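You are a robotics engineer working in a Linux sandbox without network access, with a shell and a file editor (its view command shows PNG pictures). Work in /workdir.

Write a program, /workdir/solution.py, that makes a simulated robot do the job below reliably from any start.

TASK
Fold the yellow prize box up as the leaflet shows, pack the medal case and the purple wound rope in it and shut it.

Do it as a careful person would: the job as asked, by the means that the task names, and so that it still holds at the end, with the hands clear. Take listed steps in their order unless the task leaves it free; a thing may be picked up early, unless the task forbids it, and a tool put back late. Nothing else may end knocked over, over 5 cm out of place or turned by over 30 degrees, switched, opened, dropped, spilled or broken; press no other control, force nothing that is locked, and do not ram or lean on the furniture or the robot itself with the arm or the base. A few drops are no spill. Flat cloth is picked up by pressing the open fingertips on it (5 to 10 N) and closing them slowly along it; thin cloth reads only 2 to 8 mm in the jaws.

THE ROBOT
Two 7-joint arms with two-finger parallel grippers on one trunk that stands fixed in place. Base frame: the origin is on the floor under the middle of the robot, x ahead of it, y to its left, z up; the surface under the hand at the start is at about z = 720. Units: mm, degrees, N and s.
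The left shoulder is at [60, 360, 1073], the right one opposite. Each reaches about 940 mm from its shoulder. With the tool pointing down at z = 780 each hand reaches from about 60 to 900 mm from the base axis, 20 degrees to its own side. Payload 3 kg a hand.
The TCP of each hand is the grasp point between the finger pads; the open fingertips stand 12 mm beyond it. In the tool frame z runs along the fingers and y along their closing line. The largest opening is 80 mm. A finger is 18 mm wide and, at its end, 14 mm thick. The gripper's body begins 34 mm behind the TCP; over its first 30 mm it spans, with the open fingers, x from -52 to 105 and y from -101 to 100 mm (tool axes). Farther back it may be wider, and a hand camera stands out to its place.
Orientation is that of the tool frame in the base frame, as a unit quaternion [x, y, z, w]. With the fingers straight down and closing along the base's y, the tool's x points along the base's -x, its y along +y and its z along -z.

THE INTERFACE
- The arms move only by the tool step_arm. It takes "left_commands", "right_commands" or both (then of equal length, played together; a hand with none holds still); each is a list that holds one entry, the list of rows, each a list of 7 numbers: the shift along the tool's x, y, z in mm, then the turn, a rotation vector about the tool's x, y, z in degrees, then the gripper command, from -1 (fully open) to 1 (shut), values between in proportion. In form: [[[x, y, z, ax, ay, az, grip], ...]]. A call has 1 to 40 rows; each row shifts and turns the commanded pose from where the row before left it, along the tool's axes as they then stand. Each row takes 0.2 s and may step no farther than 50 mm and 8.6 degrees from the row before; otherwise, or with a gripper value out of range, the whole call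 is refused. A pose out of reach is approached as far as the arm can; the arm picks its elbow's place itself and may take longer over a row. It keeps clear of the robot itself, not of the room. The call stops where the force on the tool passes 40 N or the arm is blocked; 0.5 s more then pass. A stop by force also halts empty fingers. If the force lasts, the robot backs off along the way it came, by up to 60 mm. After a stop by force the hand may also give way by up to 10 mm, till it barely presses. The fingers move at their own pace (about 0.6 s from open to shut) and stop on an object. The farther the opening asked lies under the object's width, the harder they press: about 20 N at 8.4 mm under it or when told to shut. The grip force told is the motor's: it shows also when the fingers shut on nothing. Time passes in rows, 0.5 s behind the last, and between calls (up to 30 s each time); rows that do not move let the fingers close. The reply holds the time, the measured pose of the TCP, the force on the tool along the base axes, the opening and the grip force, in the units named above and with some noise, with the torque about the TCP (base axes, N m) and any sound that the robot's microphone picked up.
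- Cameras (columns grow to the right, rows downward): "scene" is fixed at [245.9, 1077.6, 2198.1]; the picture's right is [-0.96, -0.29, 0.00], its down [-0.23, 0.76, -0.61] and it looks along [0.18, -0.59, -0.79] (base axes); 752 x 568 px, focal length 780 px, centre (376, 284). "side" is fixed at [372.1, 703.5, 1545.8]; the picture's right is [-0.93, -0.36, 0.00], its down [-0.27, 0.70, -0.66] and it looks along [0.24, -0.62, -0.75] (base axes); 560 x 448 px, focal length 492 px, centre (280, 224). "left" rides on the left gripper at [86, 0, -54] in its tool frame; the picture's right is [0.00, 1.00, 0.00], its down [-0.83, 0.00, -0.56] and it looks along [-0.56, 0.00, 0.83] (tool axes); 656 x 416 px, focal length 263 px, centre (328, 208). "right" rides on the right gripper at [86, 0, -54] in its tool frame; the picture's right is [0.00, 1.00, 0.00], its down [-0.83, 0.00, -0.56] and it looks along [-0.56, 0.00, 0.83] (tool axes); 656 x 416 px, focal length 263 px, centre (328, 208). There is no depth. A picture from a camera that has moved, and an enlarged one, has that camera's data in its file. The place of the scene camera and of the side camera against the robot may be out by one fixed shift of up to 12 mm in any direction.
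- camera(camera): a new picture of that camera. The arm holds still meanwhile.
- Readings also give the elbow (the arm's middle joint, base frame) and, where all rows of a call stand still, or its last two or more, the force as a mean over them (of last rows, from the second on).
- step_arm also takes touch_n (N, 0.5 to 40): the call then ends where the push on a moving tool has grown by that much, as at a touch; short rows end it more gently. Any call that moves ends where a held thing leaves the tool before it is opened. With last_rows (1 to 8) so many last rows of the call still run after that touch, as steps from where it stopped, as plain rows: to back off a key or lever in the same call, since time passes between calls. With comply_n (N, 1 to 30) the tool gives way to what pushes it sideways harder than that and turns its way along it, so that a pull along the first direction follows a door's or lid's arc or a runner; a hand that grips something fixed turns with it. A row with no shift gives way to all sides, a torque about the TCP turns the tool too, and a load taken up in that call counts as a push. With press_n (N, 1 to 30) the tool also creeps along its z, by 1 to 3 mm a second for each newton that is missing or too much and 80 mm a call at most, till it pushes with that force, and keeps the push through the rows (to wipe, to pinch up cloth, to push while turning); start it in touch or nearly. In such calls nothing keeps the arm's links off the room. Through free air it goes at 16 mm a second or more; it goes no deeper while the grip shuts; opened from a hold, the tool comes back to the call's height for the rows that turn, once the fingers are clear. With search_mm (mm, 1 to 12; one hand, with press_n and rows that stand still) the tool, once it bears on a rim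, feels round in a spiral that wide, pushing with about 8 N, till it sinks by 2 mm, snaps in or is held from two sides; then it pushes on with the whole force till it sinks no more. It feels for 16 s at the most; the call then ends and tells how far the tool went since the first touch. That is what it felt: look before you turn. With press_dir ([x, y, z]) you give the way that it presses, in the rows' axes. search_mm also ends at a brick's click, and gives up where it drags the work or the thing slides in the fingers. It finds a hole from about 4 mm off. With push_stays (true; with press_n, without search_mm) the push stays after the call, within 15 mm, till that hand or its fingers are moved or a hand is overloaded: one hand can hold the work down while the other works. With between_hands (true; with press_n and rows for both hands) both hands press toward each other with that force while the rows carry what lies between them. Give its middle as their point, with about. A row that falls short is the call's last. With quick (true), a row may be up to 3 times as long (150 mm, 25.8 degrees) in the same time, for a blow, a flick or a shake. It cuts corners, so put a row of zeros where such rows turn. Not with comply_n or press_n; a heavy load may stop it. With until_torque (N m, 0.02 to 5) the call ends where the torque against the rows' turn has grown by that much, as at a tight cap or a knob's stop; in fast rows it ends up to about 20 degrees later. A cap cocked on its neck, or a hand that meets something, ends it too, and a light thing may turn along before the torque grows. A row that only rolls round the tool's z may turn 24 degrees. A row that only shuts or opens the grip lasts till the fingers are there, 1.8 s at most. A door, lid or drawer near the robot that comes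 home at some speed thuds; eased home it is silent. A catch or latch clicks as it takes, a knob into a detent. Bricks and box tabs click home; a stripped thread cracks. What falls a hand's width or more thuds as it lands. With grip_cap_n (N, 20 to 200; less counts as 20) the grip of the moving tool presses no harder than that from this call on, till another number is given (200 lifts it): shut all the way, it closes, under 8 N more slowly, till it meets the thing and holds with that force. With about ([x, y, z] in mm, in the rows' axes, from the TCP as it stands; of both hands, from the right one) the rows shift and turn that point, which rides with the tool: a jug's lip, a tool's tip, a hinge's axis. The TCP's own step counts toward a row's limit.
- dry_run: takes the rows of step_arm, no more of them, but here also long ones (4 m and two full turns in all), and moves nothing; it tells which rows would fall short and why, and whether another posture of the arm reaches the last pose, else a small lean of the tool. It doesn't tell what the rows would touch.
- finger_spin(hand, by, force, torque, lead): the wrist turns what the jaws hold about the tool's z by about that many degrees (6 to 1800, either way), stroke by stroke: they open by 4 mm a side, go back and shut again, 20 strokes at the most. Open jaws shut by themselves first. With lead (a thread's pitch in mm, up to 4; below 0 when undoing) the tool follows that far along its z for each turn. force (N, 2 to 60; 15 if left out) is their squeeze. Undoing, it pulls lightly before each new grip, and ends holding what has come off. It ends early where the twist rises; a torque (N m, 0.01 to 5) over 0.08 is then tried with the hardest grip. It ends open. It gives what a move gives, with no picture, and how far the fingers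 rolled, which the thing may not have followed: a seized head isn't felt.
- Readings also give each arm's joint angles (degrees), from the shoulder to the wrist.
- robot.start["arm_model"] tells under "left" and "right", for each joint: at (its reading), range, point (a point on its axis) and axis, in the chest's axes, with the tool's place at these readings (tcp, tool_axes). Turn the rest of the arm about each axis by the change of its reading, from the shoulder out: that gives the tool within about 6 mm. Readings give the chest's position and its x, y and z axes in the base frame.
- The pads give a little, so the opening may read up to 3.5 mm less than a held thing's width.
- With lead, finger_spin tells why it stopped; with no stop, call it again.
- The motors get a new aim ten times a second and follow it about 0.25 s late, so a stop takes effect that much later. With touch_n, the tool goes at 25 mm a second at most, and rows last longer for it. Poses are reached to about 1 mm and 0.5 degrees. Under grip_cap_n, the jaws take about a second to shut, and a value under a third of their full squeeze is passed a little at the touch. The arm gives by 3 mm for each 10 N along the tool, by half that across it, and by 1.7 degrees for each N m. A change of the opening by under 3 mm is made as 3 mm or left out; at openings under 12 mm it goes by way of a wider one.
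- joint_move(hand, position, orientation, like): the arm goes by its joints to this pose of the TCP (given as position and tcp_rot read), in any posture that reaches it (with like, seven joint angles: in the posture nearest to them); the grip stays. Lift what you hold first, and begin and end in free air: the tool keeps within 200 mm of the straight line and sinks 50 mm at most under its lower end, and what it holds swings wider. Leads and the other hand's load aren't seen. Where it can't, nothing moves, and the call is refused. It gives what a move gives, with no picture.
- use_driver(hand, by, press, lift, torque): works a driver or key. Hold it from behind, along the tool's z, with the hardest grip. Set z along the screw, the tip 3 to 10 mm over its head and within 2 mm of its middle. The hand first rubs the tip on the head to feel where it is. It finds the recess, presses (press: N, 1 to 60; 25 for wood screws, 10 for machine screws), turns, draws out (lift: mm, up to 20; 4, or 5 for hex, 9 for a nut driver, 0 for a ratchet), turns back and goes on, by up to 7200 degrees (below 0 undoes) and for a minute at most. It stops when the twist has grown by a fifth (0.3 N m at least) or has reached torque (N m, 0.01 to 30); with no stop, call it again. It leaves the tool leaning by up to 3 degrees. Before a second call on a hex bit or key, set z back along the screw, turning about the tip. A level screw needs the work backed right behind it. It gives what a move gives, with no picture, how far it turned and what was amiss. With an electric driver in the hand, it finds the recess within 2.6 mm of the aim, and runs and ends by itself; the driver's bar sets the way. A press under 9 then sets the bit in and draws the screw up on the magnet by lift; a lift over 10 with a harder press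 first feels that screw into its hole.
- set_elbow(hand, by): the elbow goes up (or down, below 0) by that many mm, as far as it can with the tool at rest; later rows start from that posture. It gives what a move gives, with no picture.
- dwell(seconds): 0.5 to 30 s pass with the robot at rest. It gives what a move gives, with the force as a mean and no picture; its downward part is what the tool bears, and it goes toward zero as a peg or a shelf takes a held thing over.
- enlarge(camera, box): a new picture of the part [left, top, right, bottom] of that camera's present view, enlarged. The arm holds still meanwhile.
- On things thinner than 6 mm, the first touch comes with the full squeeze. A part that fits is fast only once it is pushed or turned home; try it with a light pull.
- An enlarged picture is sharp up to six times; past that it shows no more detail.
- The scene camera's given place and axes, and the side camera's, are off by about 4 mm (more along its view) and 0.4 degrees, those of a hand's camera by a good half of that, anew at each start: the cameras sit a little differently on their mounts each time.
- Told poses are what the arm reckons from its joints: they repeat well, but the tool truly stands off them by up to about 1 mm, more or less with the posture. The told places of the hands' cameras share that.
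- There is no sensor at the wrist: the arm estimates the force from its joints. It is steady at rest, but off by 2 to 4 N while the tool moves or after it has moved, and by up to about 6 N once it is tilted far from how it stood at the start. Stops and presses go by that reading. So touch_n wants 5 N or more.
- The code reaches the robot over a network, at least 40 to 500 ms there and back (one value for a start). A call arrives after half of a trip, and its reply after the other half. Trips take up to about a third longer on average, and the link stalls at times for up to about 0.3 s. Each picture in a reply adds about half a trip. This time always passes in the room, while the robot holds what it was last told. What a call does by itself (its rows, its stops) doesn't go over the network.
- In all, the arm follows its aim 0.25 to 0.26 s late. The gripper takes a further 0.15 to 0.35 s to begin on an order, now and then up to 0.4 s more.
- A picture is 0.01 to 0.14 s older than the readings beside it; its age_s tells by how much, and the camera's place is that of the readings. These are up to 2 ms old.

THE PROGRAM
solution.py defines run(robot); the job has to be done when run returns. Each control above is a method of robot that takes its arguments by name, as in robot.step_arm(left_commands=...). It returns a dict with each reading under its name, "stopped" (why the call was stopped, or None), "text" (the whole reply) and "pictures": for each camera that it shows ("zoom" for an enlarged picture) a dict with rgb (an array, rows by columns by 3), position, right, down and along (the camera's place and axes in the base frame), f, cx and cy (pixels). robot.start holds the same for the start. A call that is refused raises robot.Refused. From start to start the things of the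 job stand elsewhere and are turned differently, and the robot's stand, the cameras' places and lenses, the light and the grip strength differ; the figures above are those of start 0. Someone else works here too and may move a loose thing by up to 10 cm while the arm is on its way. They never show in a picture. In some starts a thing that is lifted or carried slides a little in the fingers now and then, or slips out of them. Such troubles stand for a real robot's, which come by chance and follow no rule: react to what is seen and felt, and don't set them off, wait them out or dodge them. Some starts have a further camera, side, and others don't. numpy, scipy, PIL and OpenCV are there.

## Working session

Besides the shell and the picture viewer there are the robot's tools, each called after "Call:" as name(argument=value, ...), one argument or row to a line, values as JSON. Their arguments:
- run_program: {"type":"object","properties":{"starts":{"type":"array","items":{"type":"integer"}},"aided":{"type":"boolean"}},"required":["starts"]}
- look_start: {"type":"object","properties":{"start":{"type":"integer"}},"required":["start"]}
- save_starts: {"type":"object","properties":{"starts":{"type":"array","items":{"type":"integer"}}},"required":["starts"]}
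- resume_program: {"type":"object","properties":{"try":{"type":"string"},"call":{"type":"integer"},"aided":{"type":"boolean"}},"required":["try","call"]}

Start 0 reads:
time_s: 0.0
left_position: [449.0, 296.7, 1040.4]
left_tcp_rot: [0.0, 1.0, 0.001, 0.001]
left_force: [0.0, 0.0, 0.0]
left_wrist_torque: [0.0, 0.0, 0.0]
left_gripper_width: 79.9
left_grasp_force: 0.1
left_joint angles: [4.4, -25.1, 4.8, 149.1, 2.3, 55.8, 7.3]
left_elbow: [-0.0, 358.1, 1394.1]
right_position: [569.0, -89.0, 988.5]
right_tcp_rot: [-0.001, 1.0, 0.001, 0.0]
right_force: [0.0, 0.0, 0.0]
right_wrist_torque: [0.0, 0.0, 0.0]
right_gripper_width: 79.9
right_grasp_force: 0.1
right_joint angles: [50.3, 10.9, -23.1, 118.4, 5.5, 51.7, 24.1]
right_elbow: [171.0, -277.1, 1369.2]
chest position: [-0.1, 0.0, 1073.0]
chest axes: [[1.0, 0.0, 0.0], [0.0, 1.0, 0.0], [0.0, 0.0, 1.0]]
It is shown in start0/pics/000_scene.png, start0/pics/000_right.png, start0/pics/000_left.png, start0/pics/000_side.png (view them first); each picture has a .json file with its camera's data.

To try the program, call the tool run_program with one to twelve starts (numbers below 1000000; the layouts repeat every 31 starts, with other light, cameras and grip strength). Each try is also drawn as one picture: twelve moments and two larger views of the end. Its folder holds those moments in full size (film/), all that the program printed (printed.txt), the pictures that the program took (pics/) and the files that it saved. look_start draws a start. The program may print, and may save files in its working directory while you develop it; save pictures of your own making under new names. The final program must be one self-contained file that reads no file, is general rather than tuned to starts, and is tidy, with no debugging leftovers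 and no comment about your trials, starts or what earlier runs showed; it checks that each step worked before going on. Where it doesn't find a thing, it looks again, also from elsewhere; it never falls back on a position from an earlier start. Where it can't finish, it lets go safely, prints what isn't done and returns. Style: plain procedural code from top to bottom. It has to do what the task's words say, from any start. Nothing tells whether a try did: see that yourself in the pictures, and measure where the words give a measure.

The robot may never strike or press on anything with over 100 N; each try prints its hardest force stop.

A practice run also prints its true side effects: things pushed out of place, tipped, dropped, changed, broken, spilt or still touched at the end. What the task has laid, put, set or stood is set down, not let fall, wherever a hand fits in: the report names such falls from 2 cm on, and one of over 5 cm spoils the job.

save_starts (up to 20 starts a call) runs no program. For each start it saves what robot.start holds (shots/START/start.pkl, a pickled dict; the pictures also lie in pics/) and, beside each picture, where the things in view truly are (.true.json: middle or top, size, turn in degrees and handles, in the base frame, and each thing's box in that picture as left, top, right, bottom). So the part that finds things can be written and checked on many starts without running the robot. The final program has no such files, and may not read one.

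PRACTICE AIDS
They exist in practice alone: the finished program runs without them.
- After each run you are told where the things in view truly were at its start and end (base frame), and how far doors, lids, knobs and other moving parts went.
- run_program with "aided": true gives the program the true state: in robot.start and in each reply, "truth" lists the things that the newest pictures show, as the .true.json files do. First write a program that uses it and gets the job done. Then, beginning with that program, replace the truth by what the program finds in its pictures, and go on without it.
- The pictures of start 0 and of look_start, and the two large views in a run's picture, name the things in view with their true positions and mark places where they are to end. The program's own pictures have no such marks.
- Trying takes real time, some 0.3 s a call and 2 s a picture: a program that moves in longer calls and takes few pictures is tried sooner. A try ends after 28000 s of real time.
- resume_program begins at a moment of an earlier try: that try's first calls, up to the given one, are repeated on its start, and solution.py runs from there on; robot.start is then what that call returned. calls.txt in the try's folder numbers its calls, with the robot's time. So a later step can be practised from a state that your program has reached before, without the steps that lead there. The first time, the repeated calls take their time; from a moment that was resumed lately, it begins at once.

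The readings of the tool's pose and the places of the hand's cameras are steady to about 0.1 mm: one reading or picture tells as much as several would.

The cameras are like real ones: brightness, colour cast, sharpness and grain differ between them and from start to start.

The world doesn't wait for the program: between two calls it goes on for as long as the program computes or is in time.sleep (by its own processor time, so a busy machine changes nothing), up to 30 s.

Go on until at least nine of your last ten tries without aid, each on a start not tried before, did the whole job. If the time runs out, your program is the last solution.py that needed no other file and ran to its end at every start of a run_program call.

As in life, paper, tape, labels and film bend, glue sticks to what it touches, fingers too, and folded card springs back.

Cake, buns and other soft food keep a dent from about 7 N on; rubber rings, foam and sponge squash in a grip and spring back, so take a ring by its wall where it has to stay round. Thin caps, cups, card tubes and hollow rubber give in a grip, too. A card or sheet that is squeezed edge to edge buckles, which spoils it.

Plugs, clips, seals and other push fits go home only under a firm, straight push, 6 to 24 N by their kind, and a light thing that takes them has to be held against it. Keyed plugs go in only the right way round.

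```bash
cd /workdir; ls -laR . | head -50; cat start0/pics/*.json
```

```text
.:
total 16
drwxr-xr-x  4 agent agent 4096 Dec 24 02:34 .
drwxr-xr-x 22 root  root  4096 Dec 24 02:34 ..
drwxr-xr-x  2 agent agent 4096 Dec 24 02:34 pics
drwxr-xr-x  3 agent agent 4096 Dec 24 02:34 start0

./pics:
total 8
drwxr-xr-x 2 agent agent 4096 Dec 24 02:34 .
drwxr-xr-x 4 agent agent 4096 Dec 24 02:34 ..

./start0:
total 12
drwxr-xr-x 3 agent agent 4096 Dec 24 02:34 .
drwxr-xr-x 4 agent agent 4096 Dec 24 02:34 ..
drwxr-xr-x 2 agent agent 4096 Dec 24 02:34 pics

./start0/pics:
total 1752
drwxr-xr-x 2 agent agent   4096 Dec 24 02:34 .
drwxr-xr-x 3 agent agent   4096 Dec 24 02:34 ..
-rw-r--r-- 1 agent agent    194 Jan  1  1970 000_left.json
-rw-r--r-- 1 agent agent 396232 Jan  1  1970 000_left.png
-rw-r--r-- 1 agent agent    192 Jan  1  1970 000_right.json
-rw-r--r-- 1 agent agent 355911 Jan  1  1970 000_right.png
-rw-r--r-- 1 agent agent    198 Jan  1  1970 000_scene.json
-rw-r--r-- 1 agent agent 591337 Jan  1  1970 000_scene.png
-rw-r--r-- 1 agent agent    197 Jan  1  1970 000_side.json
-rw-r--r-- 1 agent agent 418625 Jan  1  1970 000_side.png
{"position": [362.8, 296.5, 1094.5], "right": [0.0021, 1.0, 0.0009], "down": [0.8248, -0.0023, 0.5653], "along": [0.5653, -0.0004, -0.8249], "f": 263.0, "cx": 328.0, "cy": 208.0, "age_s": 0.055}{"position": [483.6, -89.3, 1043.7], "right": [0.0006, 1.0, 0.0012], "down": [0.8261, -0.0012, 0.5635], "along": [0.5635, 0.0007, -0.8261], "f": 263.0, "cx": 328.0, "cy": 208.0, "age_s": 0.02}{"position": [245.9, 1077.6, 2198.1], "right": [-0.9577, -0.2877, 0.0], "down": [-0.2274, 0.7569, -0.6126], "along": [0.1762, -0.5868, -0.7904], "f": 780.3, "cx": 376.0, "cy": 284.0, "age_s": 0.035}{"position": [372.1, 703.5, 1545.8], "right": [-0.9325, -0.3613, 0.0], "down":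 [-0.2708, 0.6991, -0.6618], "along": [0.2391, -0.6171, -0.7497], "f": 492.4, "cx": 280.0, "cy": 224.0, "age_s": 0.053}
```

View /workdir/start0/pics/000_scene.png

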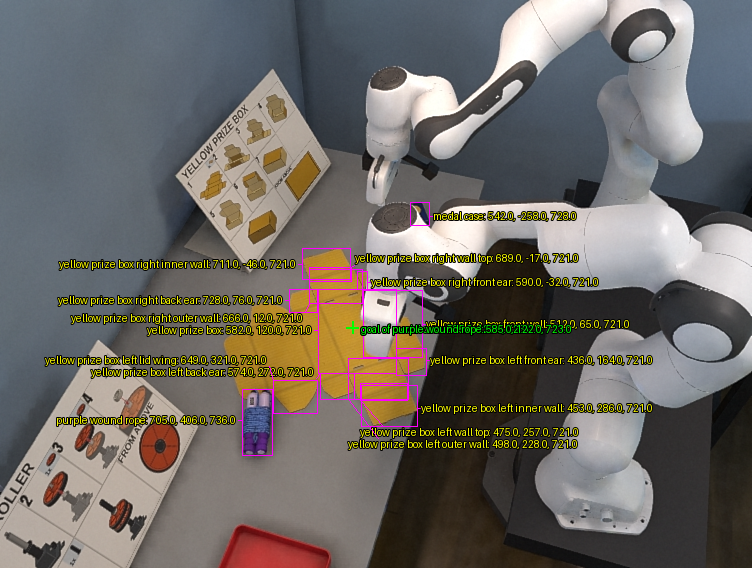

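View /workdir/start0/pics/000_right.png

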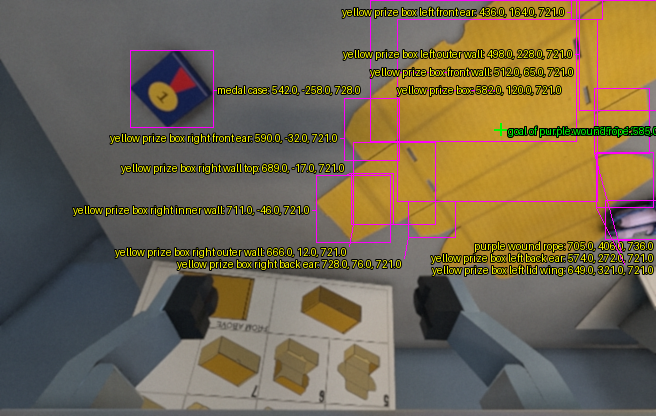

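View /workdir/start0/pics/000_left.png

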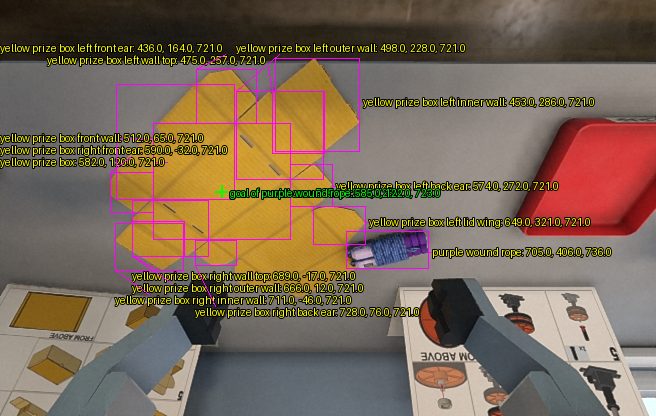

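View /workdir/start0/pics/000_side.png

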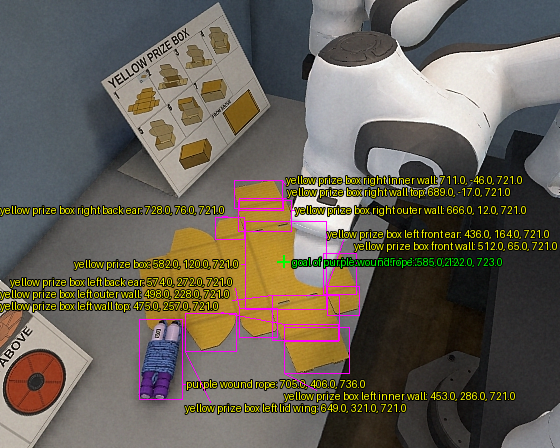

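Call:
save_starts(
  starts=[0,1,2,3,4,5,6,7,8,9,10,11,12,13,14,15,16,17,18,19],
)

```text
shots/0: start.pkl, pics/000_scene.true.json, pics/000_right.true.json, pics/000_left.true.json, pics/000_side.true.json
shots/1: start.pkl, pics/000_scene.true.json, pics/000_right.true.json, pics/000_left.true.json, pics/000_side.true.json
shots/2: start.pkl, pics/000_scene.true.json, pics/000_right.true.json, pics/000_left.true.json, pics/000_side.true.json
shots/3: start.pkl, pics/000_scene.true.json, pics/000_right.true.json, pics/000_left.true.json, pics/000_side.true.json
shots/4: start.pkl, pics/000_scene.true.json, pics/000_right.true.json, pics/000_left.true.json, pics/000_side.true.json
shots/5: start.pkl, pics/000_scene.true.json, pics/000_right.true.json, pics/000_left.true.json, pics/000_side.true.json
shots/6: start.pkl, pics/000_scene.true.json, pics/000_right.true.json, pics/000_left.true.json, pics/000_side.true.json
shots/7: start.pkl, pics/000_scene.true.json, pics/000_right.true.json, pics/000_left.true.json, pics/000_side.true.json
shots/8: start.pkl, pics/000_scene.true.json, pics/000_right.true.json, pics/000_left.true.json, pics/000_side.true.json
shots/9: start.pkl, pics/000_scene.true.json, pics/000_right.true.json, pics/000_left.true.json, pics/000_side.true.json
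shots/10: start.pkl, pics/000_scene.true.json, pics/000_right.true.json, pics/000_left.true.json, pics/000_side.true.json
shots/11: start.pkl, pics/000_scene.true.json, pics/000_right.true.json, pics/000_left.true.json, pics/000_side.true.json
shots/12: start.pkl, pics/000_scene.true.json, pics/000_right.true.json, pics/000_left.true.json, pics/000_side.true.json
shots/13: start.pkl, pics/000_scene.true.json, pics/000_right.true.json, pics/000_left.true.json, pics/000_side.true.json
shots/14: start.pkl, pics/000_scene.true.json, pics/000_right.true.json, pics/000_left.true.json, pics/000_side.true.json
shots/15: start.pkl, pics/000_scene.true.json, pics/000_right.true.json, pics/000_left.true.json, pics/000_side.true.json
shots/16: start.pkl, pics/000_scene.true.json, pics/000_right.true.json, pics/000_left.true.json, pics/000_side.true.json
shots/17: start.pkl, pics/000_scene.true.json, pics/000_right.true.json, pics/000_left.true.json, pics/000_side.true.json
shots/18: start.pkl, pics/000_scene.true.json, pics/000_right.true.json, pics/000_left.true.json, pics/000_side.true.json
shots/19: start.pkl, pics/000_scene.true.json, pics/000_right.true.json, pics/000_left.true.json, pics/000_side.true.json
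```

```bash
cd /workdir; nproc; free -g; python3 -V; pip list 2>/dev/null; ls shots shots/0 shots/0/pics; cat shots/0/pics/*scene.true.json
```

```text
2
               total        used        free      shared  buff/cache   available
Mem:               3           0           3           0           0           3
Swap:              0           0           0
Python 3.13.15
shots:
0
1
10
11
12
13
14
15
16
17
18
19
2
3
4
5
6
7
8
9

shots/0:
pics
start.pkl

shots/0/pics:
000_left.json
000_left.png
000_left.true.json
000_right.json
000_right.png
000_right.true.json
000_scene.json
000_scene.png
000_scene.true.json
000_side.json
000_side.png
000_side.true.json
{"time_s": 0.0, "things": [{"name": "yellow prize box", "centre": [582.0, 120.0, 721.0], "size": [206.0, 111.0, 3.0], "yaw": -52.0, "tilt": 0, "foot_top_z": [720.0, 723.0], "box": [318, 289, 396, 373]}, {"name": "medal case", "centre": [542.0, -258.0, 728.0], "size": [52.0, 70.0, 17.0], "yaw": 31.0, "tilt": 0, "foot_top_z": [720.0, 737.0], "box": [410, 202, 429, 225]}, {"name": "yellow prize box inside", "top": [585.0, 122.0, 723.0], "size": [162.0, 84.0], "yaw": -52.0}, {"name": "purple wound rope", "centre": [705.0, 406.0, 736.0], "size": [57.0, 144.0, 33.0], "yaw": -161.0, "tilt": 0, "foot_top_z": [720.0, 753.0], "box": [242, 389, 272, 455]}, {"name": "yellow prize box right front ear", "centre": [590.0, -32.0, 721.0], "handles": [[604.0, -45.0, 721.0]], "moves": "turns", "axis": [-0.79, -0.62, 0.0], "pivot": [573.0, -14.0, 721.0], "now": -0.0, "shut_open": [90.0, 0.0], "box": [357, 271, 367, 289]}, {"name": "yellow prize box right wall top", "centre": [689.0, -17.0, 721.0], "moves": "turns", "axis": [-0.79, -0.62, 0.0], "pivot": [687.0, -14.0, 721.0], "now": 0.0, "shut_open": [90.0, 0.0], "box": [309, 267, 351, 281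]}, {"name": "yellow prize box right outer wall", "centre": [666.0, 12.0, 721.0], "moves": "turns", "axis": [-0.79, -0.62, 0.0], "pivot": [646.0, 39.0, 721.0], "now": -0.0, "shut_open": [90.0, 0.0], "box": [309, 269, 362, 303]}, {"name": "yellow prize box right inner wall", "centre": [711.0, -46.0, 721.0], "handles": [[727.0, -65.0, 721.0]], "moves": "turns", "axis": [-0.79, -0.62, 0.0], "pivot": [691.0, -20.0, 721.0], "now": 0.0, "shut_open": [90.0, 0.0], "box": [302, 248, 350, 279]}, {"name": "yellow prize box front wall", "centre": [512.0, 65.0, 721.0], "moves": "turns", "axis": [-0.62, 0.79, 0.0], "pivot": [538.0, 86.0, 721.0], "now": 0.0, "shut_open": [90.0, 0.0], "box": [363, 290, 422, 357]}, {"name": "yellow prize box left inner wall", "centre": [453.0, 286.0, 721.0], "handles": [[437.0, 305.0, 721.0]], "moves": "turns", "axis": [0.79, 0.62, 0.0], "pivot": [473.0, 260.0, 721.0], "now": 0.0, "shut_open": [90.0, 0.0], "box": [361, 385, 417, 426]}, {"name": "yellow prize box left wall top", "centre": [475.0, 257.0, 721.0], "moves": "turns", "axis": [0.79, 0.62, 0.0], "pivot": [477.0, 254.0, 721.0], "now": 0.0, "shut_open": [90.0, 0.0], "box": [360, 383, 407, 400]}, {"name": "yellow prize box left outer wall", "centre": [498.0, 228.0, 721.0], "moves": "turns", "axis": [0.79, 0.62, 0.0], "pivot": [518.0, 201.0, 721.0], "now": -0.0, "shut_open": [90.0, 0.0], "box": [348, 358, 408, 399]}, {"name": "yellow prize box left back ear", "centre": [574.0, 272.0, 721.0], "handles": [[560.0, 285.0, 721.0]], "moves": "turns", "axis": [0.79, 0.62, 0.0], "pivot": [591.0, 254.0, 721.0], "now": 0.0, "shut_open": [90.0, 0.0], "box": [320, 373, 354, 399]}, {"name": "yellow prize box left front ear", "centre": [436.0, 164.0, 721.0], "handles": [[428.0, 181.0, 721.0]], "moves": "turns", "axis":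 [0.79, 0.62, 0.0], "pivot": [450.0, 143.0, 721.0], "now": -0.0, "shut_open": [90.0, 0.0], "box": [396, 348, 426, 375]}, {"name": "yellow prize box right back ear", "centre": [728.0, 76.0, 721.0], "handles": [[736.0, 59.0, 721.0]], "moves": "turns", "axis": [-0.79, -0.62, 0.0], "pivot": [714.0, 97.0, 721.0], "now": 0.0, "shut_open": [90.0, 0.0], "box": [289, 289, 317, 312]}, {"name": "yellow prize box left lid wing", "centre": [649.0, 321.0, 721.0], "handles": [[642.0, 347.0, 721.0]], "moves": "turns", "axis": [0.79, 0.62, 0.0], "pivot": [663.0, 300.0, 721.0], "now": 0.0, "shut_open": [90.0, 0.0], "box": [273, 380, 317, 413]}]}
```

```bash
cd /workdir; cat > dump.py <<'E'
import json,glob,sys
for s in range(20):
    th={}
    for f in glob.glob(f'shots/{s}/pics/*.true.json'):
        for t in json.load(open(f))['things']:
            th[t['name']]=t
    print('---',s)
    for n,t in th.items():
        if 'moves' in t and s>0: continue
        print(n,{k:v for k,v in t.items() if k not in('name','box')})
E
python3 dump.py; python3 -c "
import pickle
d=pickle.load(open('shots/0/start.pkl','rb'))
for k,v in d.items():
    if k=='pictures': print({c:{a:(b.shape if hasattr(b,'shape') else b) for a,b in p.items()} for c,p in v.items()})
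    else: print(k,v)
"
```

```text
--- 0
yellow prize box {'centre': [582.0, 120.0, 721.0], 'size': [206.0, 111.0, 3.0], 'yaw': -52.0, 'tilt': 0, 'foot_top_z': [720.0, 723.0]}
medal case {'centre': [542.0, -258.0, 728.0], 'size': [52.0, 70.0, 17.0], 'yaw': 31.0, 'tilt': 0, 'foot_top_z': [720.0, 737.0]}
yellow prize box inside {'top': [585.0, 122.0, 723.0], 'size': [162.0, 84.0], 'yaw': -52.0}
purple wound rope {'centre': [705.0, 406.0, 736.0], 'size': [57.0, 144.0, 33.0], 'yaw': -161.0, 'tilt': 0, 'foot_top_z': [720.0, 753.0]}
yellow prize box right front ear {'centre': [590.0, -32.0, 721.0], 'handles': [[604.0, -45.0, 721.0]], 'moves': 'turns', 'axis': [-0.79, -0.62, 0.0], 'pivot': [573.0, -14.0, 721.0], 'now': -0.0, 'shut_open': [90.0, 0.0]}
yellow prize box right wall top {'centre': [689.0, -17.0, 721.0], 'moves': 'turns', 'axis': [-0.79, -0.62, 0.0], 'pivot': [687.0, -14.0, 721.0], 'now': 0.0, 'shut_open': [90.0, 0.0]}
yellow prize box right outer wall {'centre': [666.0, 12.0, 721.0], 'moves': 'turns', 'axis': [-0.79, -0.62, 0.0], 'pivot': [646.0, 39.0, 721.0], 'now': -0.0, 'shut_open': [90.0, 0.0]}
yellow prize box right inner wall {'centre': [711.0, -46.0, 721.0], 'handles': [[727.0, -65.0, 721.0]], 'moves': 'turns', 'axis': [-0.79, -0.62, 0.0], 'pivot': [691.0, -20.0, 721.0], 'now': 0.0, 'shut_open': [90.0, 0.0]}
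yellow prize box front wall {'centre': [512.0, 65.0, 721.0], 'moves': 'turns', 'axis': [-0.62, 0.79, 0.0], 'pivot': [538.0, 86.0, 721.0], 'now': 0.0, 'shut_open': [90.0, 0.0]}
yellow prize box left inner wall {'centre': [453.0, 286.0, 721.0], 'handles': [[437.0, 305.0, 721.0]], 'moves': 'turns', 'axis': [0.79, 0.62, 0.0], 'pivot': [473.0, 260.0, 721.0], 'now': 0.0, 'shut_open': [90.0, 0.0]}
yellow prize box left wall top {'centre': [475.0, 257.0, 721.0], 'moves': 'turns', 'axis': [0.79, 0.62, 0.0], 'pivot': [477.0, 254.0, 721.0], 'now': 0.0, 'shut_open': [90.0, 0.0]}
yellow prize box left outer wall {'centre': [498.0, 228.0, 721.0], 'moves': 'turns', 'axis': [0.79, 0.62, 0.0], 'pivot': [518.0, 201.0, 721.0], 'now': -0.0, 'shut_open': [90.0, 0.0]}
yellow prize box left back ear {'centre': [574.0, 272.0, 721.0], 'handles': [[560.0, 285.0, 721.0]], 'moves': 'turns', 'axis': [0.79, 0.62, 0.0], 'pivot': [591.0, 254.0, 721.0], 'now': 0.0, 'shut_open': [90.0, 0.0]}
yellow prize box left front ear {'centre': [436.0, 164.0, 721.0], 'handles': [[428.0, 181.0, 721.0]], 'moves': 'turns', 'axis': [0.79, 0.62, 0.0], 'pivot': [450.0, 143.0, 721.0], 'now': -0.0, 'shut_open': [90.0, 0.0]}
yellow prize box right back ear {'centre': [728.0, 76.0, 721.0], 'handles': [[736.0, 59.0, 721.0]], 'moves': 'turns', 'axis': [-0.79, -0.62, 0.0], 'pivot': [714.0, 97.0, 721.0], 'now': 0.0, 'shut_open': [90.0, 0.0]}
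yellow prize box left lid wing {'centre': [649.0, 321.0, 721.0], 'handles': [[642.0, 347.0, 721.0]], 'moves': 'turns', 'axis': [0.79, 0.62, 0.0], 'pivot': [663.0, 300.0, 721.0], 'now': 0.0, 'shut_open': [90.0, 0.0]}
--- 1
yellow prize box {'centre': [549.0, -35.0, 721.0], 'size': [206.0, 111.0, 3.0], 'yaw': -104.0, 'tilt': 0, 'foot_top_z': [720.0, 723.0]}
medal case {'centre': [654.0, -351.0, 728.0], 'size': [52.0, 70.0, 17.0], 'yaw': 132.0, 'tilt': 0, 'foot_top_z': [720.0, 737.0]}
yellow prize box inside {'top': [553.0, -36.0, 723.0], 'size': [162.0, 84.0], 'yaw': -104.0}
purple wound rope {'centre': [711.0, 236.0, 736.0], 'size': [57.0, 144.0, 33.0], 'yaw': -24.0, 'tilt': 0, 'foot_top_z': [720.0, 753.0]}
--- 2
yellow prize box {'centre': [454.0, -64.0, 721.0], 'size': [206.0, 111.0, 3.0], 'yaw': -101.0, 'tilt': 0, 'foot_top_z': [720.0, 723.0]}
medal case {'centre': [587.0, -337.0, 728.0], 'size': [52.0, 70.0, 17.0], 'yaw': 145.0, 'tilt': 0, 'foot_top_z': [720.0, 737.0]}
yellow prize box inside {'top': [458.0, -65.0, 723.0], 'size': [162.0, 84.0], 'yaw': -101.0}
purple wound rope {'centre': [543.0, 310.0, 736.0], 'size': [57.0, 144.0, 33.0], 'yaw': -158.0, 'tilt': 0, 'foot_top_z': [720.0, 753.0]}
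--- 3
yellow prize box {'centre': [580.0, 79.0, 721.0], 'size': [206.0, 111.0, 3.0], 'yaw': 72.0, 'tilt': 0, 'foot_top_z': [720.0, 723.0]}
medal case {'centre': [727.0, -309.0, 728.0], 'size': [52.0, 70.0, 17.0], 'yaw': 147.0, 'tilt': 0, 'foot_top_z': [720.0, 737.0]}
yellow prize box inside {'top': [576.0, 80.0, 723.0], 'size': [162.0, 84.0], 'yaw': 72.0}
purple wound rope {'centre': [748.0, 313.0, 736.0], 'size': [57.0, 144.0, 33.0], 'yaw': 99.0, 'tilt': 0, 'foot_top_z': [720.0, 753.0]}
--- 4
yellow prize box {'centre': [597.0, 123.0, 721.0], 'size': [206.0, 111.0, 3.0], 'yaw': -69.0, 'tilt': 0, 'foot_top_z': [720.0, 723.0]}
medal case {'centre': [560.0, -224.0, 728.0], 'size': [52.0, 70.0, 17.0], 'yaw': 50.0, 'tilt': 0, 'foot_top_z': [720.0, 737.0]}
yellow prize box inside {'top': [601.0, 125.0, 723.0], 'size': [162.0, 84.0], 'yaw': -69.0}
purple wound rope {'centre': [585.0, 512.0, 736.0], 'size': [57.0, 144.0, 33.0], 'yaw': -64.0, 'tilt': 0, 'foot_top_z': [720.0, 753.0]}
--- 5
yellow prize box {'centre': [612.0, 18.0, 721.0], 'size': [206.0, 111.0, 3.0], 'yaw': -167.0, 'tilt': 0, 'foot_top_z': [720.0, 723.0]}
medal case {'centre': [530.0, -450.0, 728.0], 'size': [52.0, 70.0, 17.0], 'yaw': -75.0, 'tilt': 0, 'foot_top_z': [720.0, 737.0]}
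yellow prize box inside {'top': [613.0, 14.0, 723.0], 'size': [162.0, 84.0], 'yaw': -167.0}
purple wound rope {'centre': [539.0, 349.0, 736.0], 'size': [57.0, 144.0, 33.0], 'yaw': -166.0, 'tilt': 0, 'foot_top_z': [720.0, 753.0]}
--- 6
yellow prize box {'centre': [530.0, 9.0, 721.0], 'size': [206.0, 111.0, 3.0], 'yaw': 64.0, 'tilt': 0, 'foot_top_z': [720.0, 723.0]}
medal case {'centre': [493.0, -360.0, 728.0], 'size': [52.0, 70.0, 17.0], 'yaw': 0.0, 'tilt': 0, 'foot_top_z': [720.0, 737.0]}
yellow prize box inside {'top': [527.0, 10.0, 723.0], 'size': [162.0, 84.0], 'yaw': 64.0}
purple wound rope {'centre': [418.0, 333.0, 736.0], 'size': [57.0, 144.0, 33.0], 'yaw': 134.0, 'tilt': 0, 'foot_top_z': [720.0, 753.0]}
leaflet {'centre': [846.0, -327.0, 853.0], 'size': [420.0, 193.0, 265.0], 'yaw': -82.0, 'tilt': 0, 'foot_top_z': [720.0, 985.0]}
--- 7
yellow prize box {'centre': [555.0, 107.0, 721.0], 'size': [206.0, 111.0, 3.0], 'yaw': -77.0, 'tilt': 0, 'foot_top_z': [720.0, 723.0]}
medal case {'centre': [763.0, -182.0, 728.0], 'size': [52.0, 70.0, 17.0], 'yaw': -120.0, 'tilt': 0, 'foot_top_z': [720.0, 737.0]}
yellow prize box inside {'top': [558.0, 108.0, 723.0], 'size': [162.0, 84.0], 'yaw': -77.0}
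purple wound rope {'centre': [578.0, 473.0, 736.0], 'size': [57.0, 144.0, 33.0], 'yaw': -109.0, 'tilt': 0, 'foot_top_z': [720.0, 753.0]}
--- 8
yellow prize box {'centre': [531.0, 133.0, 721.0], 'size': [206.0, 111.0, 3.0], 'yaw': -61.0, 'tilt': 0, 'foot_top_z': [720.0, 723.0]}
medal case {'centre': [538.0, -177.0, 728.0], 'size': [52.0, 70.0, 17.0], 'yaw': 60.0, 'tilt': 0, 'foot_top_z': [720.0, 737.0]}
yellow prize box inside {'top': [535.0, 135.0, 723.0], 'size': [162.0, 84.0], 'yaw': -61.0}
purple wound rope {'centre': [604.0, 458.0, 736.0], 'size': [57.0, 144.0, 33.0], 'yaw': -146.0, 'tilt': 0, 'foot_top_z': [720.0, 753.0]}
leaflet {'centre': [896.0, -150.0, 853.0], 'size': [420.0, 193.0, 265.0], 'yaw': -95.0, 'tilt': 0, 'foot_top_z': [720.0, 985.0]}
--- 9
yellow prize box {'centre': [480.0, 18.0, 721.0], 'size': [206.0, 111.0, 3.0], 'yaw': -91.0, 'tilt': 0, 'foot_top_z': [720.0, 723.0]}
medal case {'centre': [694.0, -211.0, 728.0], 'size': [52.0, 70.0, 17.0], 'yaw': -100.0, 'tilt': 0, 'foot_top_z': [720.0, 737.0]}
yellow prize box inside {'top': [484.0, 18.0, 723.0], 'size': [162.0, 84.0], 'yaw': -91.0}
purple wound rope {'centre': [642.0, 257.0, 736.0], 'size': [57.0, 144.0, 33.0], 'yaw': 145.0, 'tilt': 0, 'foot_top_z': [720.0, 753.0]}
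--- 10
yellow prize box {'centre': [567.0, -110.0, 721.0], 'size': [206.0, 111.0, 3.0], 'yaw': 56.0, 'tilt': 0, 'foot_top_z': [720.0, 723.0]}
medal case {'centre': [716.0, -344.0, 728.0], 'size': [52.0, 70.0, 17.0], 'yaw': 159.0, 'tilt': 0, 'foot_top_z': [720.0, 737.0]}
yellow prize box inside {'top': [564.0, -108.0, 723.0], 'size': [162.0, 84.0], 'yaw': 56.0}
purple wound rope {'centre': [624.0, 254.0, 736.0], 'size': [57.0, 144.0, 33.0], 'yaw': -28.0, 'tilt': 0, 'foot_top_z': [720.0, 753.0]}
--- 11
yellow prize box {'centre': [551.0, 5.0, 721.0], 'size': [206.0, 111.0, 3.0], 'yaw': -85.0, 'tilt': 0, 'foot_top_z': [720.0, 723.0]}
medal case {'centre': [770.0, -211.0, 728.0], 'size': [52.0, 70.0, 17.0], 'yaw': 178.0, 'tilt': 0, 'foot_top_z': [720.0, 737.0]}
yellow prize box inside {'top': [555.0, 6.0, 723.0], 'size': [162.0, 84.0], 'yaw': -85.0}
purple wound rope {'centre': [530.0, 397.0, 736.0], 'size': [57.0, 144.0, 33.0], 'yaw': -14.0, 'tilt': 0, 'foot_top_z': [720.0, 753.0]}
--- 12
yellow prize box {'centre': [559.0, -30.0, 721.0], 'size': [206.0, 111.0, 3.0], 'yaw': -121.0, 'tilt': 0, 'foot_top_z': [720.0, 723.0]}
medal case {'centre': [597.0, -329.0, 728.0], 'size': [52.0, 70.0, 17.0], 'yaw': 78.0, 'tilt': 0, 'foot_top_z': [720.0, 737.0]}
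yellow prize box inside {'top': [562.0, -32.0, 723.0], 'size': [162.0, 84.0], 'yaw': -121.0}
purple wound rope {'centre': [619.0, 368.0, 736.0], 'size': [57.0, 144.0, 33.0], 'yaw': 142.0, 'tilt': 0, 'foot_top_z': [720.0, 753.0]}
--- 13
yellow prize box {'centre': [505.0, 34.0, 721.0], 'size': [206.0, 111.0, 3.0], 'yaw': -109.0, 'tilt': 0, 'foot_top_z': [720.0, 723.0]}
medal case {'centre': [473.0, -409.0, 728.0], 'size': [52.0, 70.0, 17.0], 'yaw': 21.0, 'tilt': 0, 'foot_top_z': [720.0, 737.0]}
yellow prize box inside {'top': [509.0, 32.0, 723.0], 'size': [162.0, 84.0], 'yaw': -109.0}
purple wound rope {'centre': [687.0, 348.0, 736.0], 'size': [57.0, 144.0, 33.0], 'yaw': 154.0, 'tilt': 0, 'foot_top_z': [720.0, 753.0]}
--- 14
yellow prize box {'centre': [539.0, 52.0, 721.0], 'size': [206.0, 111.0, 3.0], 'yaw': -41.0, 'tilt': 0, 'foot_top_z': [720.0, 723.0]}
medal case {'centre': [529.0, -271.0, 728.0], 'size': [52.0, 70.0, 17.0], 'yaw': 180.0, 'tilt': 0, 'foot_top_z': [720.0, 737.0]}
yellow prize box inside {'top': [542.0, 55.0, 723.0], 'size': [162.0, 84.0], 'yaw': -41.0}
purple wound rope {'centre': [644.0, 375.0, 736.0], 'size': [57.0, 144.0, 33.0], 'yaw': -88.0, 'tilt': 0, 'foot_top_z': [720.0, 753.0]}
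--- 15
yellow prize box {'centre': [460.0, -30.0, 721.0], 'size': [206.0, 111.0, 3.0], 'yaw': -72.0, 'tilt': 0, 'foot_top_z': [720.0, 723.0]}
medal case {'centre': [626.0, -230.0, 728.0], 'size': [52.0, 70.0, 17.0], 'yaw': 151.0, 'tilt': 0, 'foot_top_z': [720.0, 737.0]}
yellow prize box inside {'top': [464.0, -29.0, 723.0], 'size': [162.0, 84.0], 'yaw': -72.0}
purple wound rope {'centre': [554.0, 301.0, 736.0], 'size': [57.0, 144.0, 33.0], 'yaw': 87.0, 'tilt': 0, 'foot_top_z': [720.0, 753.0]}
--- 16
yellow prize box {'centre': [458.0, 89.0, 721.0], 'size': [206.0, 111.0, 3.0], 'yaw': -67.0, 'tilt': 0, 'foot_top_z': [720.0, 723.0]}
medal case {'centre': [501.0, -324.0, 728.0], 'size': [52.0, 70.0, 17.0], 'yaw': -176.0, 'tilt': 0, 'foot_top_z': [720.0, 737.0]}
yellow prize box inside {'top': [462.0, 91.0, 723.0], 'size': [162.0, 84.0], 'yaw': -67.0}
purple wound rope {'centre': [430.0, 401.0, 736.0], 'size': [57.0, 144.0, 33.0], 'yaw': -81.0, 'tilt': 0, 'foot_top_z': [720.0, 753.0]}
leaflet {'centre': [845.0, -234.0, 853.0], 'size': [420.0, 193.0, 265.0], 'yaw': -91.0, 'tilt': 0, 'foot_top_z': [720.0, 985.0]}
--- 17
yellow prize box {'centre': [582.0, -93.0, 721.0], 'size': [206.0, 111.0, 3.0], 'yaw': 40.0, 'tilt': 0, 'foot_top_z': [720.0, 723.0]}
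medal case {'centre': [620.0, -389.0, 728.0], 'size': [52.0, 70.0, 17.0], 'yaw': -14.0, 'tilt': 0, 'foot_top_z': [720.0, 737.0]}
yellow prize box inside {'top': [580.0, -89.0, 723.0], 'size': [162.0, 84.0], 'yaw': 40.0}
purple wound rope {'centre': [528.0, 368.0, 736.0], 'size': [57.0, 144.0, 33.0], 'yaw': -43.0, 'tilt': 0, 'foot_top_z': [720.0, 753.0]}
--- 18
yellow prize box {'centre': [506.0, 49.0, 721.0], 'size': [206.0, 111.0, 3.0], 'yaw': -82.0, 'tilt': 0, 'foot_top_z': [720.0, 723.0]}
medal case {'centre': [592.0, -296.0, 728.0], 'size': [52.0, 70.0, 17.0], 'yaw': 169.0, 'tilt': 0, 'foot_top_z': [720.0, 737.0]}
yellow prize box inside {'top': [510.0, 50.0, 723.0], 'size': [162.0, 84.0], 'yaw': -82.0}
purple wound rope {'centre': [644.0, 465.0, 736.0], 'size': [57.0, 144.0, 33.0], 'yaw': -83.0, 'tilt': 0, 'foot_top_z': [720.0, 753.0]}
--- 19
yellow prize box {'centre': [469.0, 46.0, 721.0], 'size': [206.0, 111.0, 3.0], 'yaw': -71.0, 'tilt': 0, 'foot_top_z': [720.0, 723.0]}
medal case {'centre': [408.0, -274.0, 728.0], 'size': [52.0, 70.0, 17.0], 'yaw': 41.0, 'tilt': 0, 'foot_top_z': [720.0, 737.0]}
yellow prize box inside {'top': [472.0, 48.0, 723.0], 'size': [162.0, 84.0], 'yaw': -71.0}
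purple wound rope {'centre': [485.0, 413.0, 736.0], 'size': [57.0, 144.0, 33.0], 'yaw': -113.0, 'tilt': 0, 'foot_top_z': [720.0, 753.0]}
stopped None
text time_s: 0.0
left_position: [449.0, 296.7, 1040.4]
left_tcp_rot: [0.0, 1.0, 0.001, 0.001]
left_force: [0.0, 0.0, 0.0]
left_wrist_torque: [0.0, 0.0, 0.0]
left_gripper_width: 79.9
left_grasp_force: 0.1
left_joint angles: [4.4, -25.1, 4.8, 149.1, 2.3, 55.8, 7.3]
left_elbow: [-0.0, 358.1, 1394.1]
right_position: [569.0, -89.0, 988.5]
right_tcp_rot: [-0.001, 1.0, 0.001, 0.0]
right_force: [0.0, 0.0, 0.0]
right_wrist_torque: [0.0, 0.0, 0.0]
right_gripper_width: 79.9
right_grasp_force: 0.1
right_joint angles: [50.3, 10.9, -23.1, 118.4, 5.5, 51.7, 24.1]
right_elbow: [171.0, -277.1, 1369.2]
chest position: [-0.1, 0.0, 1073.0]
chest axes: [[1.0, 0.0, 0.0], [0.0, 1.0, 0.0], [0.0, 0.0, 1.0]]
time_s 0.0
left_position [449.0, 296.7, 1040.4]
left_tcp_rot [0.0, 1.0, 0.001, 0.001]
left_force [0.0, 0.0, 0.0]
left_wrist_torque [0.0, 0.0, 0.0]
left_gripper_width 79.9
left_grasp_force 0.1
left_joint angles [4.4, -25.1, 4.8, 149.1, 2.3, 55.8, 7.3]
left_elbow [-0.0, 358.1, 1394.1]
right_position [569.0, -89.0, 988.5]
right_tcp_rot [-0.001, 1.0, 0.001, 0.0]
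right_force [0.0, 0.0, 0.0]
right_wrist_torque [0.0, 0.0, 0.0]
right_gripper_width 79.9
right_grasp_force 0.1
right_joint angles [50.3, 10.9, -23.1, 118.4, 5.5, 51.7, 24.1]
right_elbow [171.0, -277.1, 1369.2]
chest position [-0.1, 0.0, 1073.0]
chest axes [[1.0, 0.0, 0.0], [0.0, 1.0, 0.0], [0.0, 0.0, 1.0]]
{'scene': {'position': (3,), 'right': (3,), 'down': (3,), 'along': (3,), 'f': 780.3, 'cx': 376.0, 'cy': 284.0, 'age_s': 0.035, 'rgb': (568, 752, 3)}, 'right': {'position': (3,), 'right': (3,), 'down': (3,), 'along': (3,), 'f': 263.0, 'cx': 328.0, 'cy': 208.0, 'age_s': 0.02, 'rgb': (416, 656, 3)}, 'left': {'position': (3,), 'right': (3,), 'down': (3,), 'along': (3,), 'f': 263.0, 'cx': 328.0, 'cy': 208.0, 'age_s': 0.055, 'rgb': (416, 656, 3)}, 'side': {'position': (3,), 'right': (3,), 'down': (3,), 'along': (3,), 'f': 492.4, 'cx': 280.0, 'cy': 224.0, 'age_s': 0.053, 'rgb': (448, 560, 3)}}
arm_model {'left': {'at': [4.39, -25.06, 4.76, 149.07, 2.34, 55.81, 7.34], 'range': [[-164.0, 164.0], [-99.0, 99.0], [-164.0, 164.0], [6.0, 174.0], [-164.0, 164.0], [-33.0, 179.0], [-209.0, 119.0]], 'point': [[60.0, 360.0, 0.0], [60.0, 360.0, 0.0], [-73.5, 370.2, 286.3], [0.3, 357.7, 321.1], [361.1, 307.7, 174.3], [361.1, 307.7, 174.3], [448.7, 296.5, 67.5]], 'axis': [[0.0, 0.0, -1.0], [0.0765, 0.9971, 0.0], [0.4223, -0.0324, -0.9059], [0.1511, 0.9879, 0.0351], [-0.8217, 0.1058, 0.5601], [0.1285, 0.9917, 0.0012], [-0.0024, -0.0009, 1.0]], 'slides': [False, False, False, False, False, False, False], 'tcp': [448.9, 296.6, -32.5], 'tool_axes': [[-1.0, 0.0008, -0.0024], [0.0008, 1.0, 0.0009], [0.0024, 0.0009, -1.0]]}, 'right': {'at': [50.33, 10.91, -23.09, 118.36, 5.5, 51.66, 24.14], 'range': [[-164.0, 164.0], [-99.0, 99.0], [-164.0, 164.0], [6.0, 174.0], [-164.0, 164.0], [-33.0, 179.0], [-209.0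, 119.0]], 'point': [[60.0, -360.0, 0.0], [60.0, -360.0, 0.0], [98.2, -314.0, 310.3], [170.6, -277.3, 295.9], [488.7, -125.5, 122.4], [488.7, -125.5, 122.4], [569.0, -89.3, 15.5]], 'axis': [[0.0, 0.0, 1.0], [-0.7698, 0.6383, 0.0], [0.1208, 0.1457, 0.9819], [-0.4622, 0.8837, -0.0742], [0.7156, 0.3223, -0.6197], [-0.4099, 0.9121, 0.001], [0.0004, 0.0012, -1.0]], 'slides': [False, False, False, False, False, False, False], 'tcp': [569.0, -89.2, -84.5], 'tool_axes': [[-1.0, -0.001, -0.0004], [-0.001, 1.0, 0.0012], [0.0004, 0.0012, -1.0]]}}
```

Call:
save_starts(
  starts=[20,21,22,23,24,25,26,27,28,29,30],
)

```text
shots/20: start.pkl, pics/000_scene.true.json, pics/000_right.true.json, pics/000_left.true.json, pics/000_side.true.json
shots/21: start.pkl, pics/000_scene.true.json, pics/000_right.true.json, pics/000_left.true.json, pics/000_side.true.json
shots/22: start.pkl, pics/000_scene.true.json, pics/000_right.true.json, pics/000_left.true.json, pics/000_side.true.json
shots/23: start.pkl, pics/000_scene.true.json, pics/000_right.true.json, pics/000_left.true.json, pics/000_side.true.json
shots/24: start.pkl, pics/000_scene.true.json, pics/000_right.true.json, pics/000_left.true.json, pics/000_side.true.json
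shots/25: start.pkl, pics/000_scene.true.json, pics/000_right.true.json, pics/000_left.true.json, pics/000_side.true.json
shots/26: start.pkl, pics/000_scene.true.json, pics/000_right.true.json, pics/000_left.true.json, pics/000_side.true.json
shots/27: start.pkl, pics/000_scene.true.json, pics/000_right.true.json, pics/000_left.true.json, pics/000_side.true.json
shots/28: start.pkl, pics/000_scene.true.json, pics/000_right.true.json, pics/000_left.true.json, pics/000_side.true.json
shots/29: start.pkl, pics/000_scene.true.json, pics/000_right.true.json, pics/000_left.true.json, pics/000_side.true.json
shots/30: start.pkl, pics/000_scene.true.json, pics/000_right.true.json, pics/000_left.true.json, pics/000_side.true.json
```

```bash
cd /workdir; cat > mont.py <<'E'
import pickle,numpy as np,cv2,json,glob
from PIL import Image
for part,rng in enumerate([range(0,12),range(12,24),range(24,31)]):
    ims=[]
    for s in rng:
        d=pickle.load(open(f'shots/{s}/start.pkl','rb'))
        im=cv2.resize(d['pictures']['scene']['rgb'],(500,378)).copy()
        cv2.putText(im,str(s)+(' S' if 'side' in d['pictures'] else ''),(5,25),0,0.9,(255,0,0),2)
        ims.append(im)
    while len(ims)%4: ims.append(np.zeros_like(ims[0]))
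    Image.fromarray(np.vstack([np.hstack(ims[i:i+4]) for i in range(0,len(ims),4)])).save(f'pics/m{part}.png')
for s in range(31):
    d=pickle.load(open(f'shots/{s}/start.pkl','rb'))
    th={}
    for f in glob.glob(f'shots/{s}/pics/*.true.json'):
        for t in json.load(open(f))['things']:
            th[t['name']]=t
    g=lambda n:(th[n]['centre'],th[n]['yaw']) if n in th else None
    print(s,g('yellow prize box'),g('medal case'),g('purple wound rope'),d['left_position'],d['right_position'],d['chest position'],d['pictures']['scene']['position'], [n for n in th if 'yellow' not in n and n not in('medal case','purple wound rope')])
E
python3 mont.py
```

```text
0 ([582.0, 120.0, 721.0], -52.0) ([542.0, -258.0, 728.0], 31.0) ([705.0, 406.0, 736.0], -161.0) [449.0, 296.7, 1040.4] [569.0, -89.0, 988.5] [-0.1, 0.0, 1073.0] [ 245.9 1077.6 2198.1] []
1 ([549.0, -35.0, 721.0], -104.0) ([654.0, -351.0, 728.0], 132.0) ([711.0, 236.0, 736.0], -24.0) [508.7, 204.9, 1029.1] [588.0, -248.6, 988.5] [0.1, -0.1, 1072.8] [ 123.2 -683.2 1463.8] []
2 ([454.0, -64.0, 721.0], -101.0) ([587.0, -337.0, 728.0], 145.0) ([543.0, 310.0, 736.0], -158.0) [617.1, 230.4, 1021.3] [501.0, -237.9, 968.1] [-0.0, 0.1, 1072.9] [ 147.4 -667.7 1420. ] []
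3 ([580.0, 79.0, 721.0], 72.0) ([727.0, -309.0, 728.0], 147.0) ([748.0, 313.0, 736.0], 99.0) [460.3, 291.8, 1052.6] [604.3, -231.2, 963.1] [0.0, 0.1, 1073.2] [ 260.8 -681.8 1380.1] []
4 ([597.0, 123.0, 721.0], -69.0) ([560.0, -224.0, 728.0], 50.0) ([585.0, 512.0, 736.0], -64.0) [469.1, 385.4, 1017.8] [558.7, -113.0, 987.3] [-0.0, -0.0, 1072.9] [ -28.3 1329.  1911.8] []
5 ([612.0, 18.0, 721.0], -167.0) ([530.0, -450.0, 728.0], -75.0) ([539.0, 349.0, 736.0], -166.0) [532.9, 219.3, 955.3] [606.2, -219.8, 1056.8] [0.0, 0.1, 1073.1] [ 196.7 -580.1 1607.8] []
6 ([530.0, 9.0, 721.0], 64.0) ([493.0, -360.0, 728.0], 0.0) ([418.0, 333.0, 736.0], 134.0) [486.8, 247.8, 964.4] [618.2, -196.5, 1057.5] [0.1, -0.1, 1073.1] [ 282.8 -813.6 1487.9] ['leaflet']
7 ([555.0, 107.0, 721.0], -77.0) ([763.0, -182.0, 728.0], -120.0) ([578.0, 473.0, 736.0], -109.0) [552.0, 326.0, 953.9] [644.2, -110.2, 1060.7] [-0.1, -0.1, 1073.1] [ 242.7 -631.2 1445.5] []
8 ([531.0, 133.0, 721.0], -61.0) ([538.0, -177.0, 728.0], 60.0) ([604.0, 458.0, 736.0], -146.0) [533.5, 439.4, 1027.4] [653.3, -121.4, 1025.7] [-0.1, 0.2, 1073.0] [ 252.2  692.  1560.8] ['leaflet']
9 ([480.0, 18.0, 721.0], -91.0) ([694.0, -211.0, 728.0], -100.0) ([642.0, 257.0, 736.0], 145.0) [492.4, 228.2, 1042.7] [469.4, -714.2, 953.5] [-0.2, -0.1, 1073.2] [ 522.7 -851.8 1621.7] []
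10 ([567.0, -110.0, 721.0], 56.0) ([716.0, -344.0, 728.0], 159.0) ([624.0, 254.0, 736.0], -28.0) [625.5, 183.1, 973.8] [484.5, -331.2, 977.9] [0.0, -0.2, 1073.1] [  61.   595.  1347.1] []
11 ([551.0, 5.0, 721.0], -85.0) ([770.0, -211.0, 728.0], 178.0) ([530.0, 397.0, 736.0], -14.0) [473.4, 232.8, 979.9] [621.4, -225.1, 985.5] [0.1, 0.0, 1072.9] [ 189.1 -643.9 1450.8] []
12 ([559.0, -30.0, 721.0], -121.0) ([597.0, -329.0, 728.0], 78.0) ([619.0, 368.0, 736.0], 142.0) [498.0, 250.0, 966.3] [473.4, -266.6, 968.6] [0.1, 0.1, 1073.1] [ 960.1 -612.3 1420.9] []
13 ([505.0, 34.0, 721.0], -109.0) ([473.0, -409.0, 728.0], 21.0) ([687.0, 348.0, 736.0], 154.0) [536.4, 186.6, 965.0] [484.4, -216.8, 970.6] [-0.0, 0.1, 1072.9] [ 252.3  832.2 1788.5] []
14 ([539.0, 52.0, 721.0], -41.0) ([529.0, -271.0, 728.0], 180.0) ([644.0, 375.0, 736.0], -88.0) [503.3, 259.0, 992.1] [638.7, -230.5, 1053.0] [-0.0, 0.0, 1072.8] [ 307.3  569.2 1603.5] []
15 ([460.0, -30.0, 721.0], -72.0) ([626.0, -230.0, 728.0], 151.0) ([554.0, 301.0, 736.0], 87.0) [587.8, 215.0, 1026.8] [490.9, -164.4, 1038.1] [0.0, 0.0, 1073.0] [ 163.9 -615.5 1570.9] []
16 ([458.0, 89.0, 721.0], -67.0) ([501.0, -324.0, 728.0], -176.0) ([430.0, 401.0, 736.0], -81.0) [428.4, 305.5, 1017.0] [598.5, -152.4, 1050.6] [-0.1, -0.1, 1072.9] [ 147.6 -706.1 1399.9] ['leaflet']
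17 ([582.0, -93.0, 721.0], 40.0) ([620.0, -389.0, 728.0], -14.0) ([528.0, 368.0, 736.0], -43.0) [564.5, 122.3, 967.4] [577.9, -299.2, 995.9] [0.0, 0.2, 1073.0] [  49.9 -708.1 1375. ] []
18 ([506.0, 49.0, 721.0], -82.0) ([592.0, -296.0, 728.0], 169.0) ([644.0, 465.0, 736.0], -83.0) [547.0, 352.7, 1028.1] [521.8, -193.7, 979.4] [-0.1, -0.1, 1073.0] [ 831.1 -480.2 1620.4] []
19 ([469.0, 46.0, 721.0], -71.0) ([408.0, -274.0, 728.0], 41.0) ([485.0, 413.0, 736.0], -113.0) [462.5, 331.0, 996.8] [503.9, -176.8, 990.5] [0.1, -0.1, 1073.0] [ 101.3 -612.2 1486.1] []
20 ([574.0, 53.0, 721.0], -70.0) ([538.0, -226.0, 728.0], -126.0) ([617.0, 331.0, 736.0], 41.0) [539.6, 280.1, 970.9] [620.4, -141.0, 966.6] [0.1, 0.1, 1073.1] [ 376.5 -663.2 1393.8] []
21 ([658.0, 50.0, 721.0], 139.0) ([520.0, -372.0, 728.0], -20.0) ([525.0, 302.0, 736.0], -102.0) [465.7, 241.1, 1005.6] [537.1, -213.5, 977.1] [0.0, -0.1, 1073.0] [ 947.2  540.6 1536.3] []
22 ([509.0, 32.0, 721.0], -84.0) ([670.0, -198.0, 728.0], 175.0) ([621.0, 482.0, 736.0], 65.0) [513.3, 353.0, 1037.3] [564.5, -160.5, 1048.2] [-0.1, 0.1, 1073.1] [ 354.6 -625.7 1424.1] []
23 ([469.0, -86.0, 721.0], -97.0) ([515.0, -405.0, 728.0], -7.0) ([712.0, 203.0, 736.0], -144.0) [670.1, 196.7, 1060.7] [467.5, -348.3, 1060.7] [0.0, -0.2, 1073.2] [ -18.8 -919.9 1566.1] []
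24 ([512.0, 70.0, 721.0], -109.0) ([678.0, -245.0, 728.0], -158.0) ([682.0, 286.0, 736.0], 122.0) [571.1, 294.1, 1012.3] [608.7, -198.9, 1002.0] [-0.1, -0.1, 1072.9] [-102.5  967.8 2072.6] ['leaflet']
25 ([539.0, -126.0, 721.0], 59.0) ([728.0, -274.0, 728.0], -102.0) ([626.0, 304.0, 736.0], 81.0) [568.6, 150.8, 979.5] [492.5, -269.9, 978.0] [-0.1, -0.0, 1072.9] [ 221.  -753.3 1396.6] []
26 ([638.0, -66.0, 721.0], -141.0) ([550.0, -341.0, 728.0], -69.0) ([742.0, 292.0, 736.0], -43.0) [559.8, 134.3, 976.5] [506.9, -226.5, 974.3] [0.1, 0.1, 1073.0] [ 214.2  931.6 1688.6] []
27 ([585.0, 36.0, 721.0], -45.0) ([455.0, -211.0, 728.0], 18.0) ([469.0, 460.0, 736.0], 97.0) [501.2, 318.0, 1057.4] [564.1, -147.9, 1007.5] [0.2, -0.0, 1073.0] [ 220.   964.8 1804.2] []
28 ([558.0, -127.0, 721.0], -61.0) ([734.0, -419.0, 728.0], -99.0) ([555.0, 286.0, 736.0], -73.0) [589.3, 127.6, 990.3] [481.4, -256.4, 1056.9] [-0.1, 0.1, 1073.0] [ 540.3 -909.3 1375.5] []
29 ([551.0, -51.0, 721.0], -58.0) ([563.0, -366.0, 728.0], 172.0) ([677.0, 280.0, 736.0], -140.0) [537.0, 226.7, 1010.5] [599.4, -315.5, 1059.5] [-0.1, 0.1, 1073.0] [ 285.7 -739.2 1459.5] []
30 ([575.0, 152.0, 721.0], 167.0) ([690.0, -224.0, 728.0], 40.0) ([516.0, 417.0, 736.0], -4.0) [418.7, 350.8, 1039.5] [549.6, -124.7, 981.0] [0.0, 0.1, 1073.1] [ 234.2 -669.3 1384.2] ['leaflet']
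```

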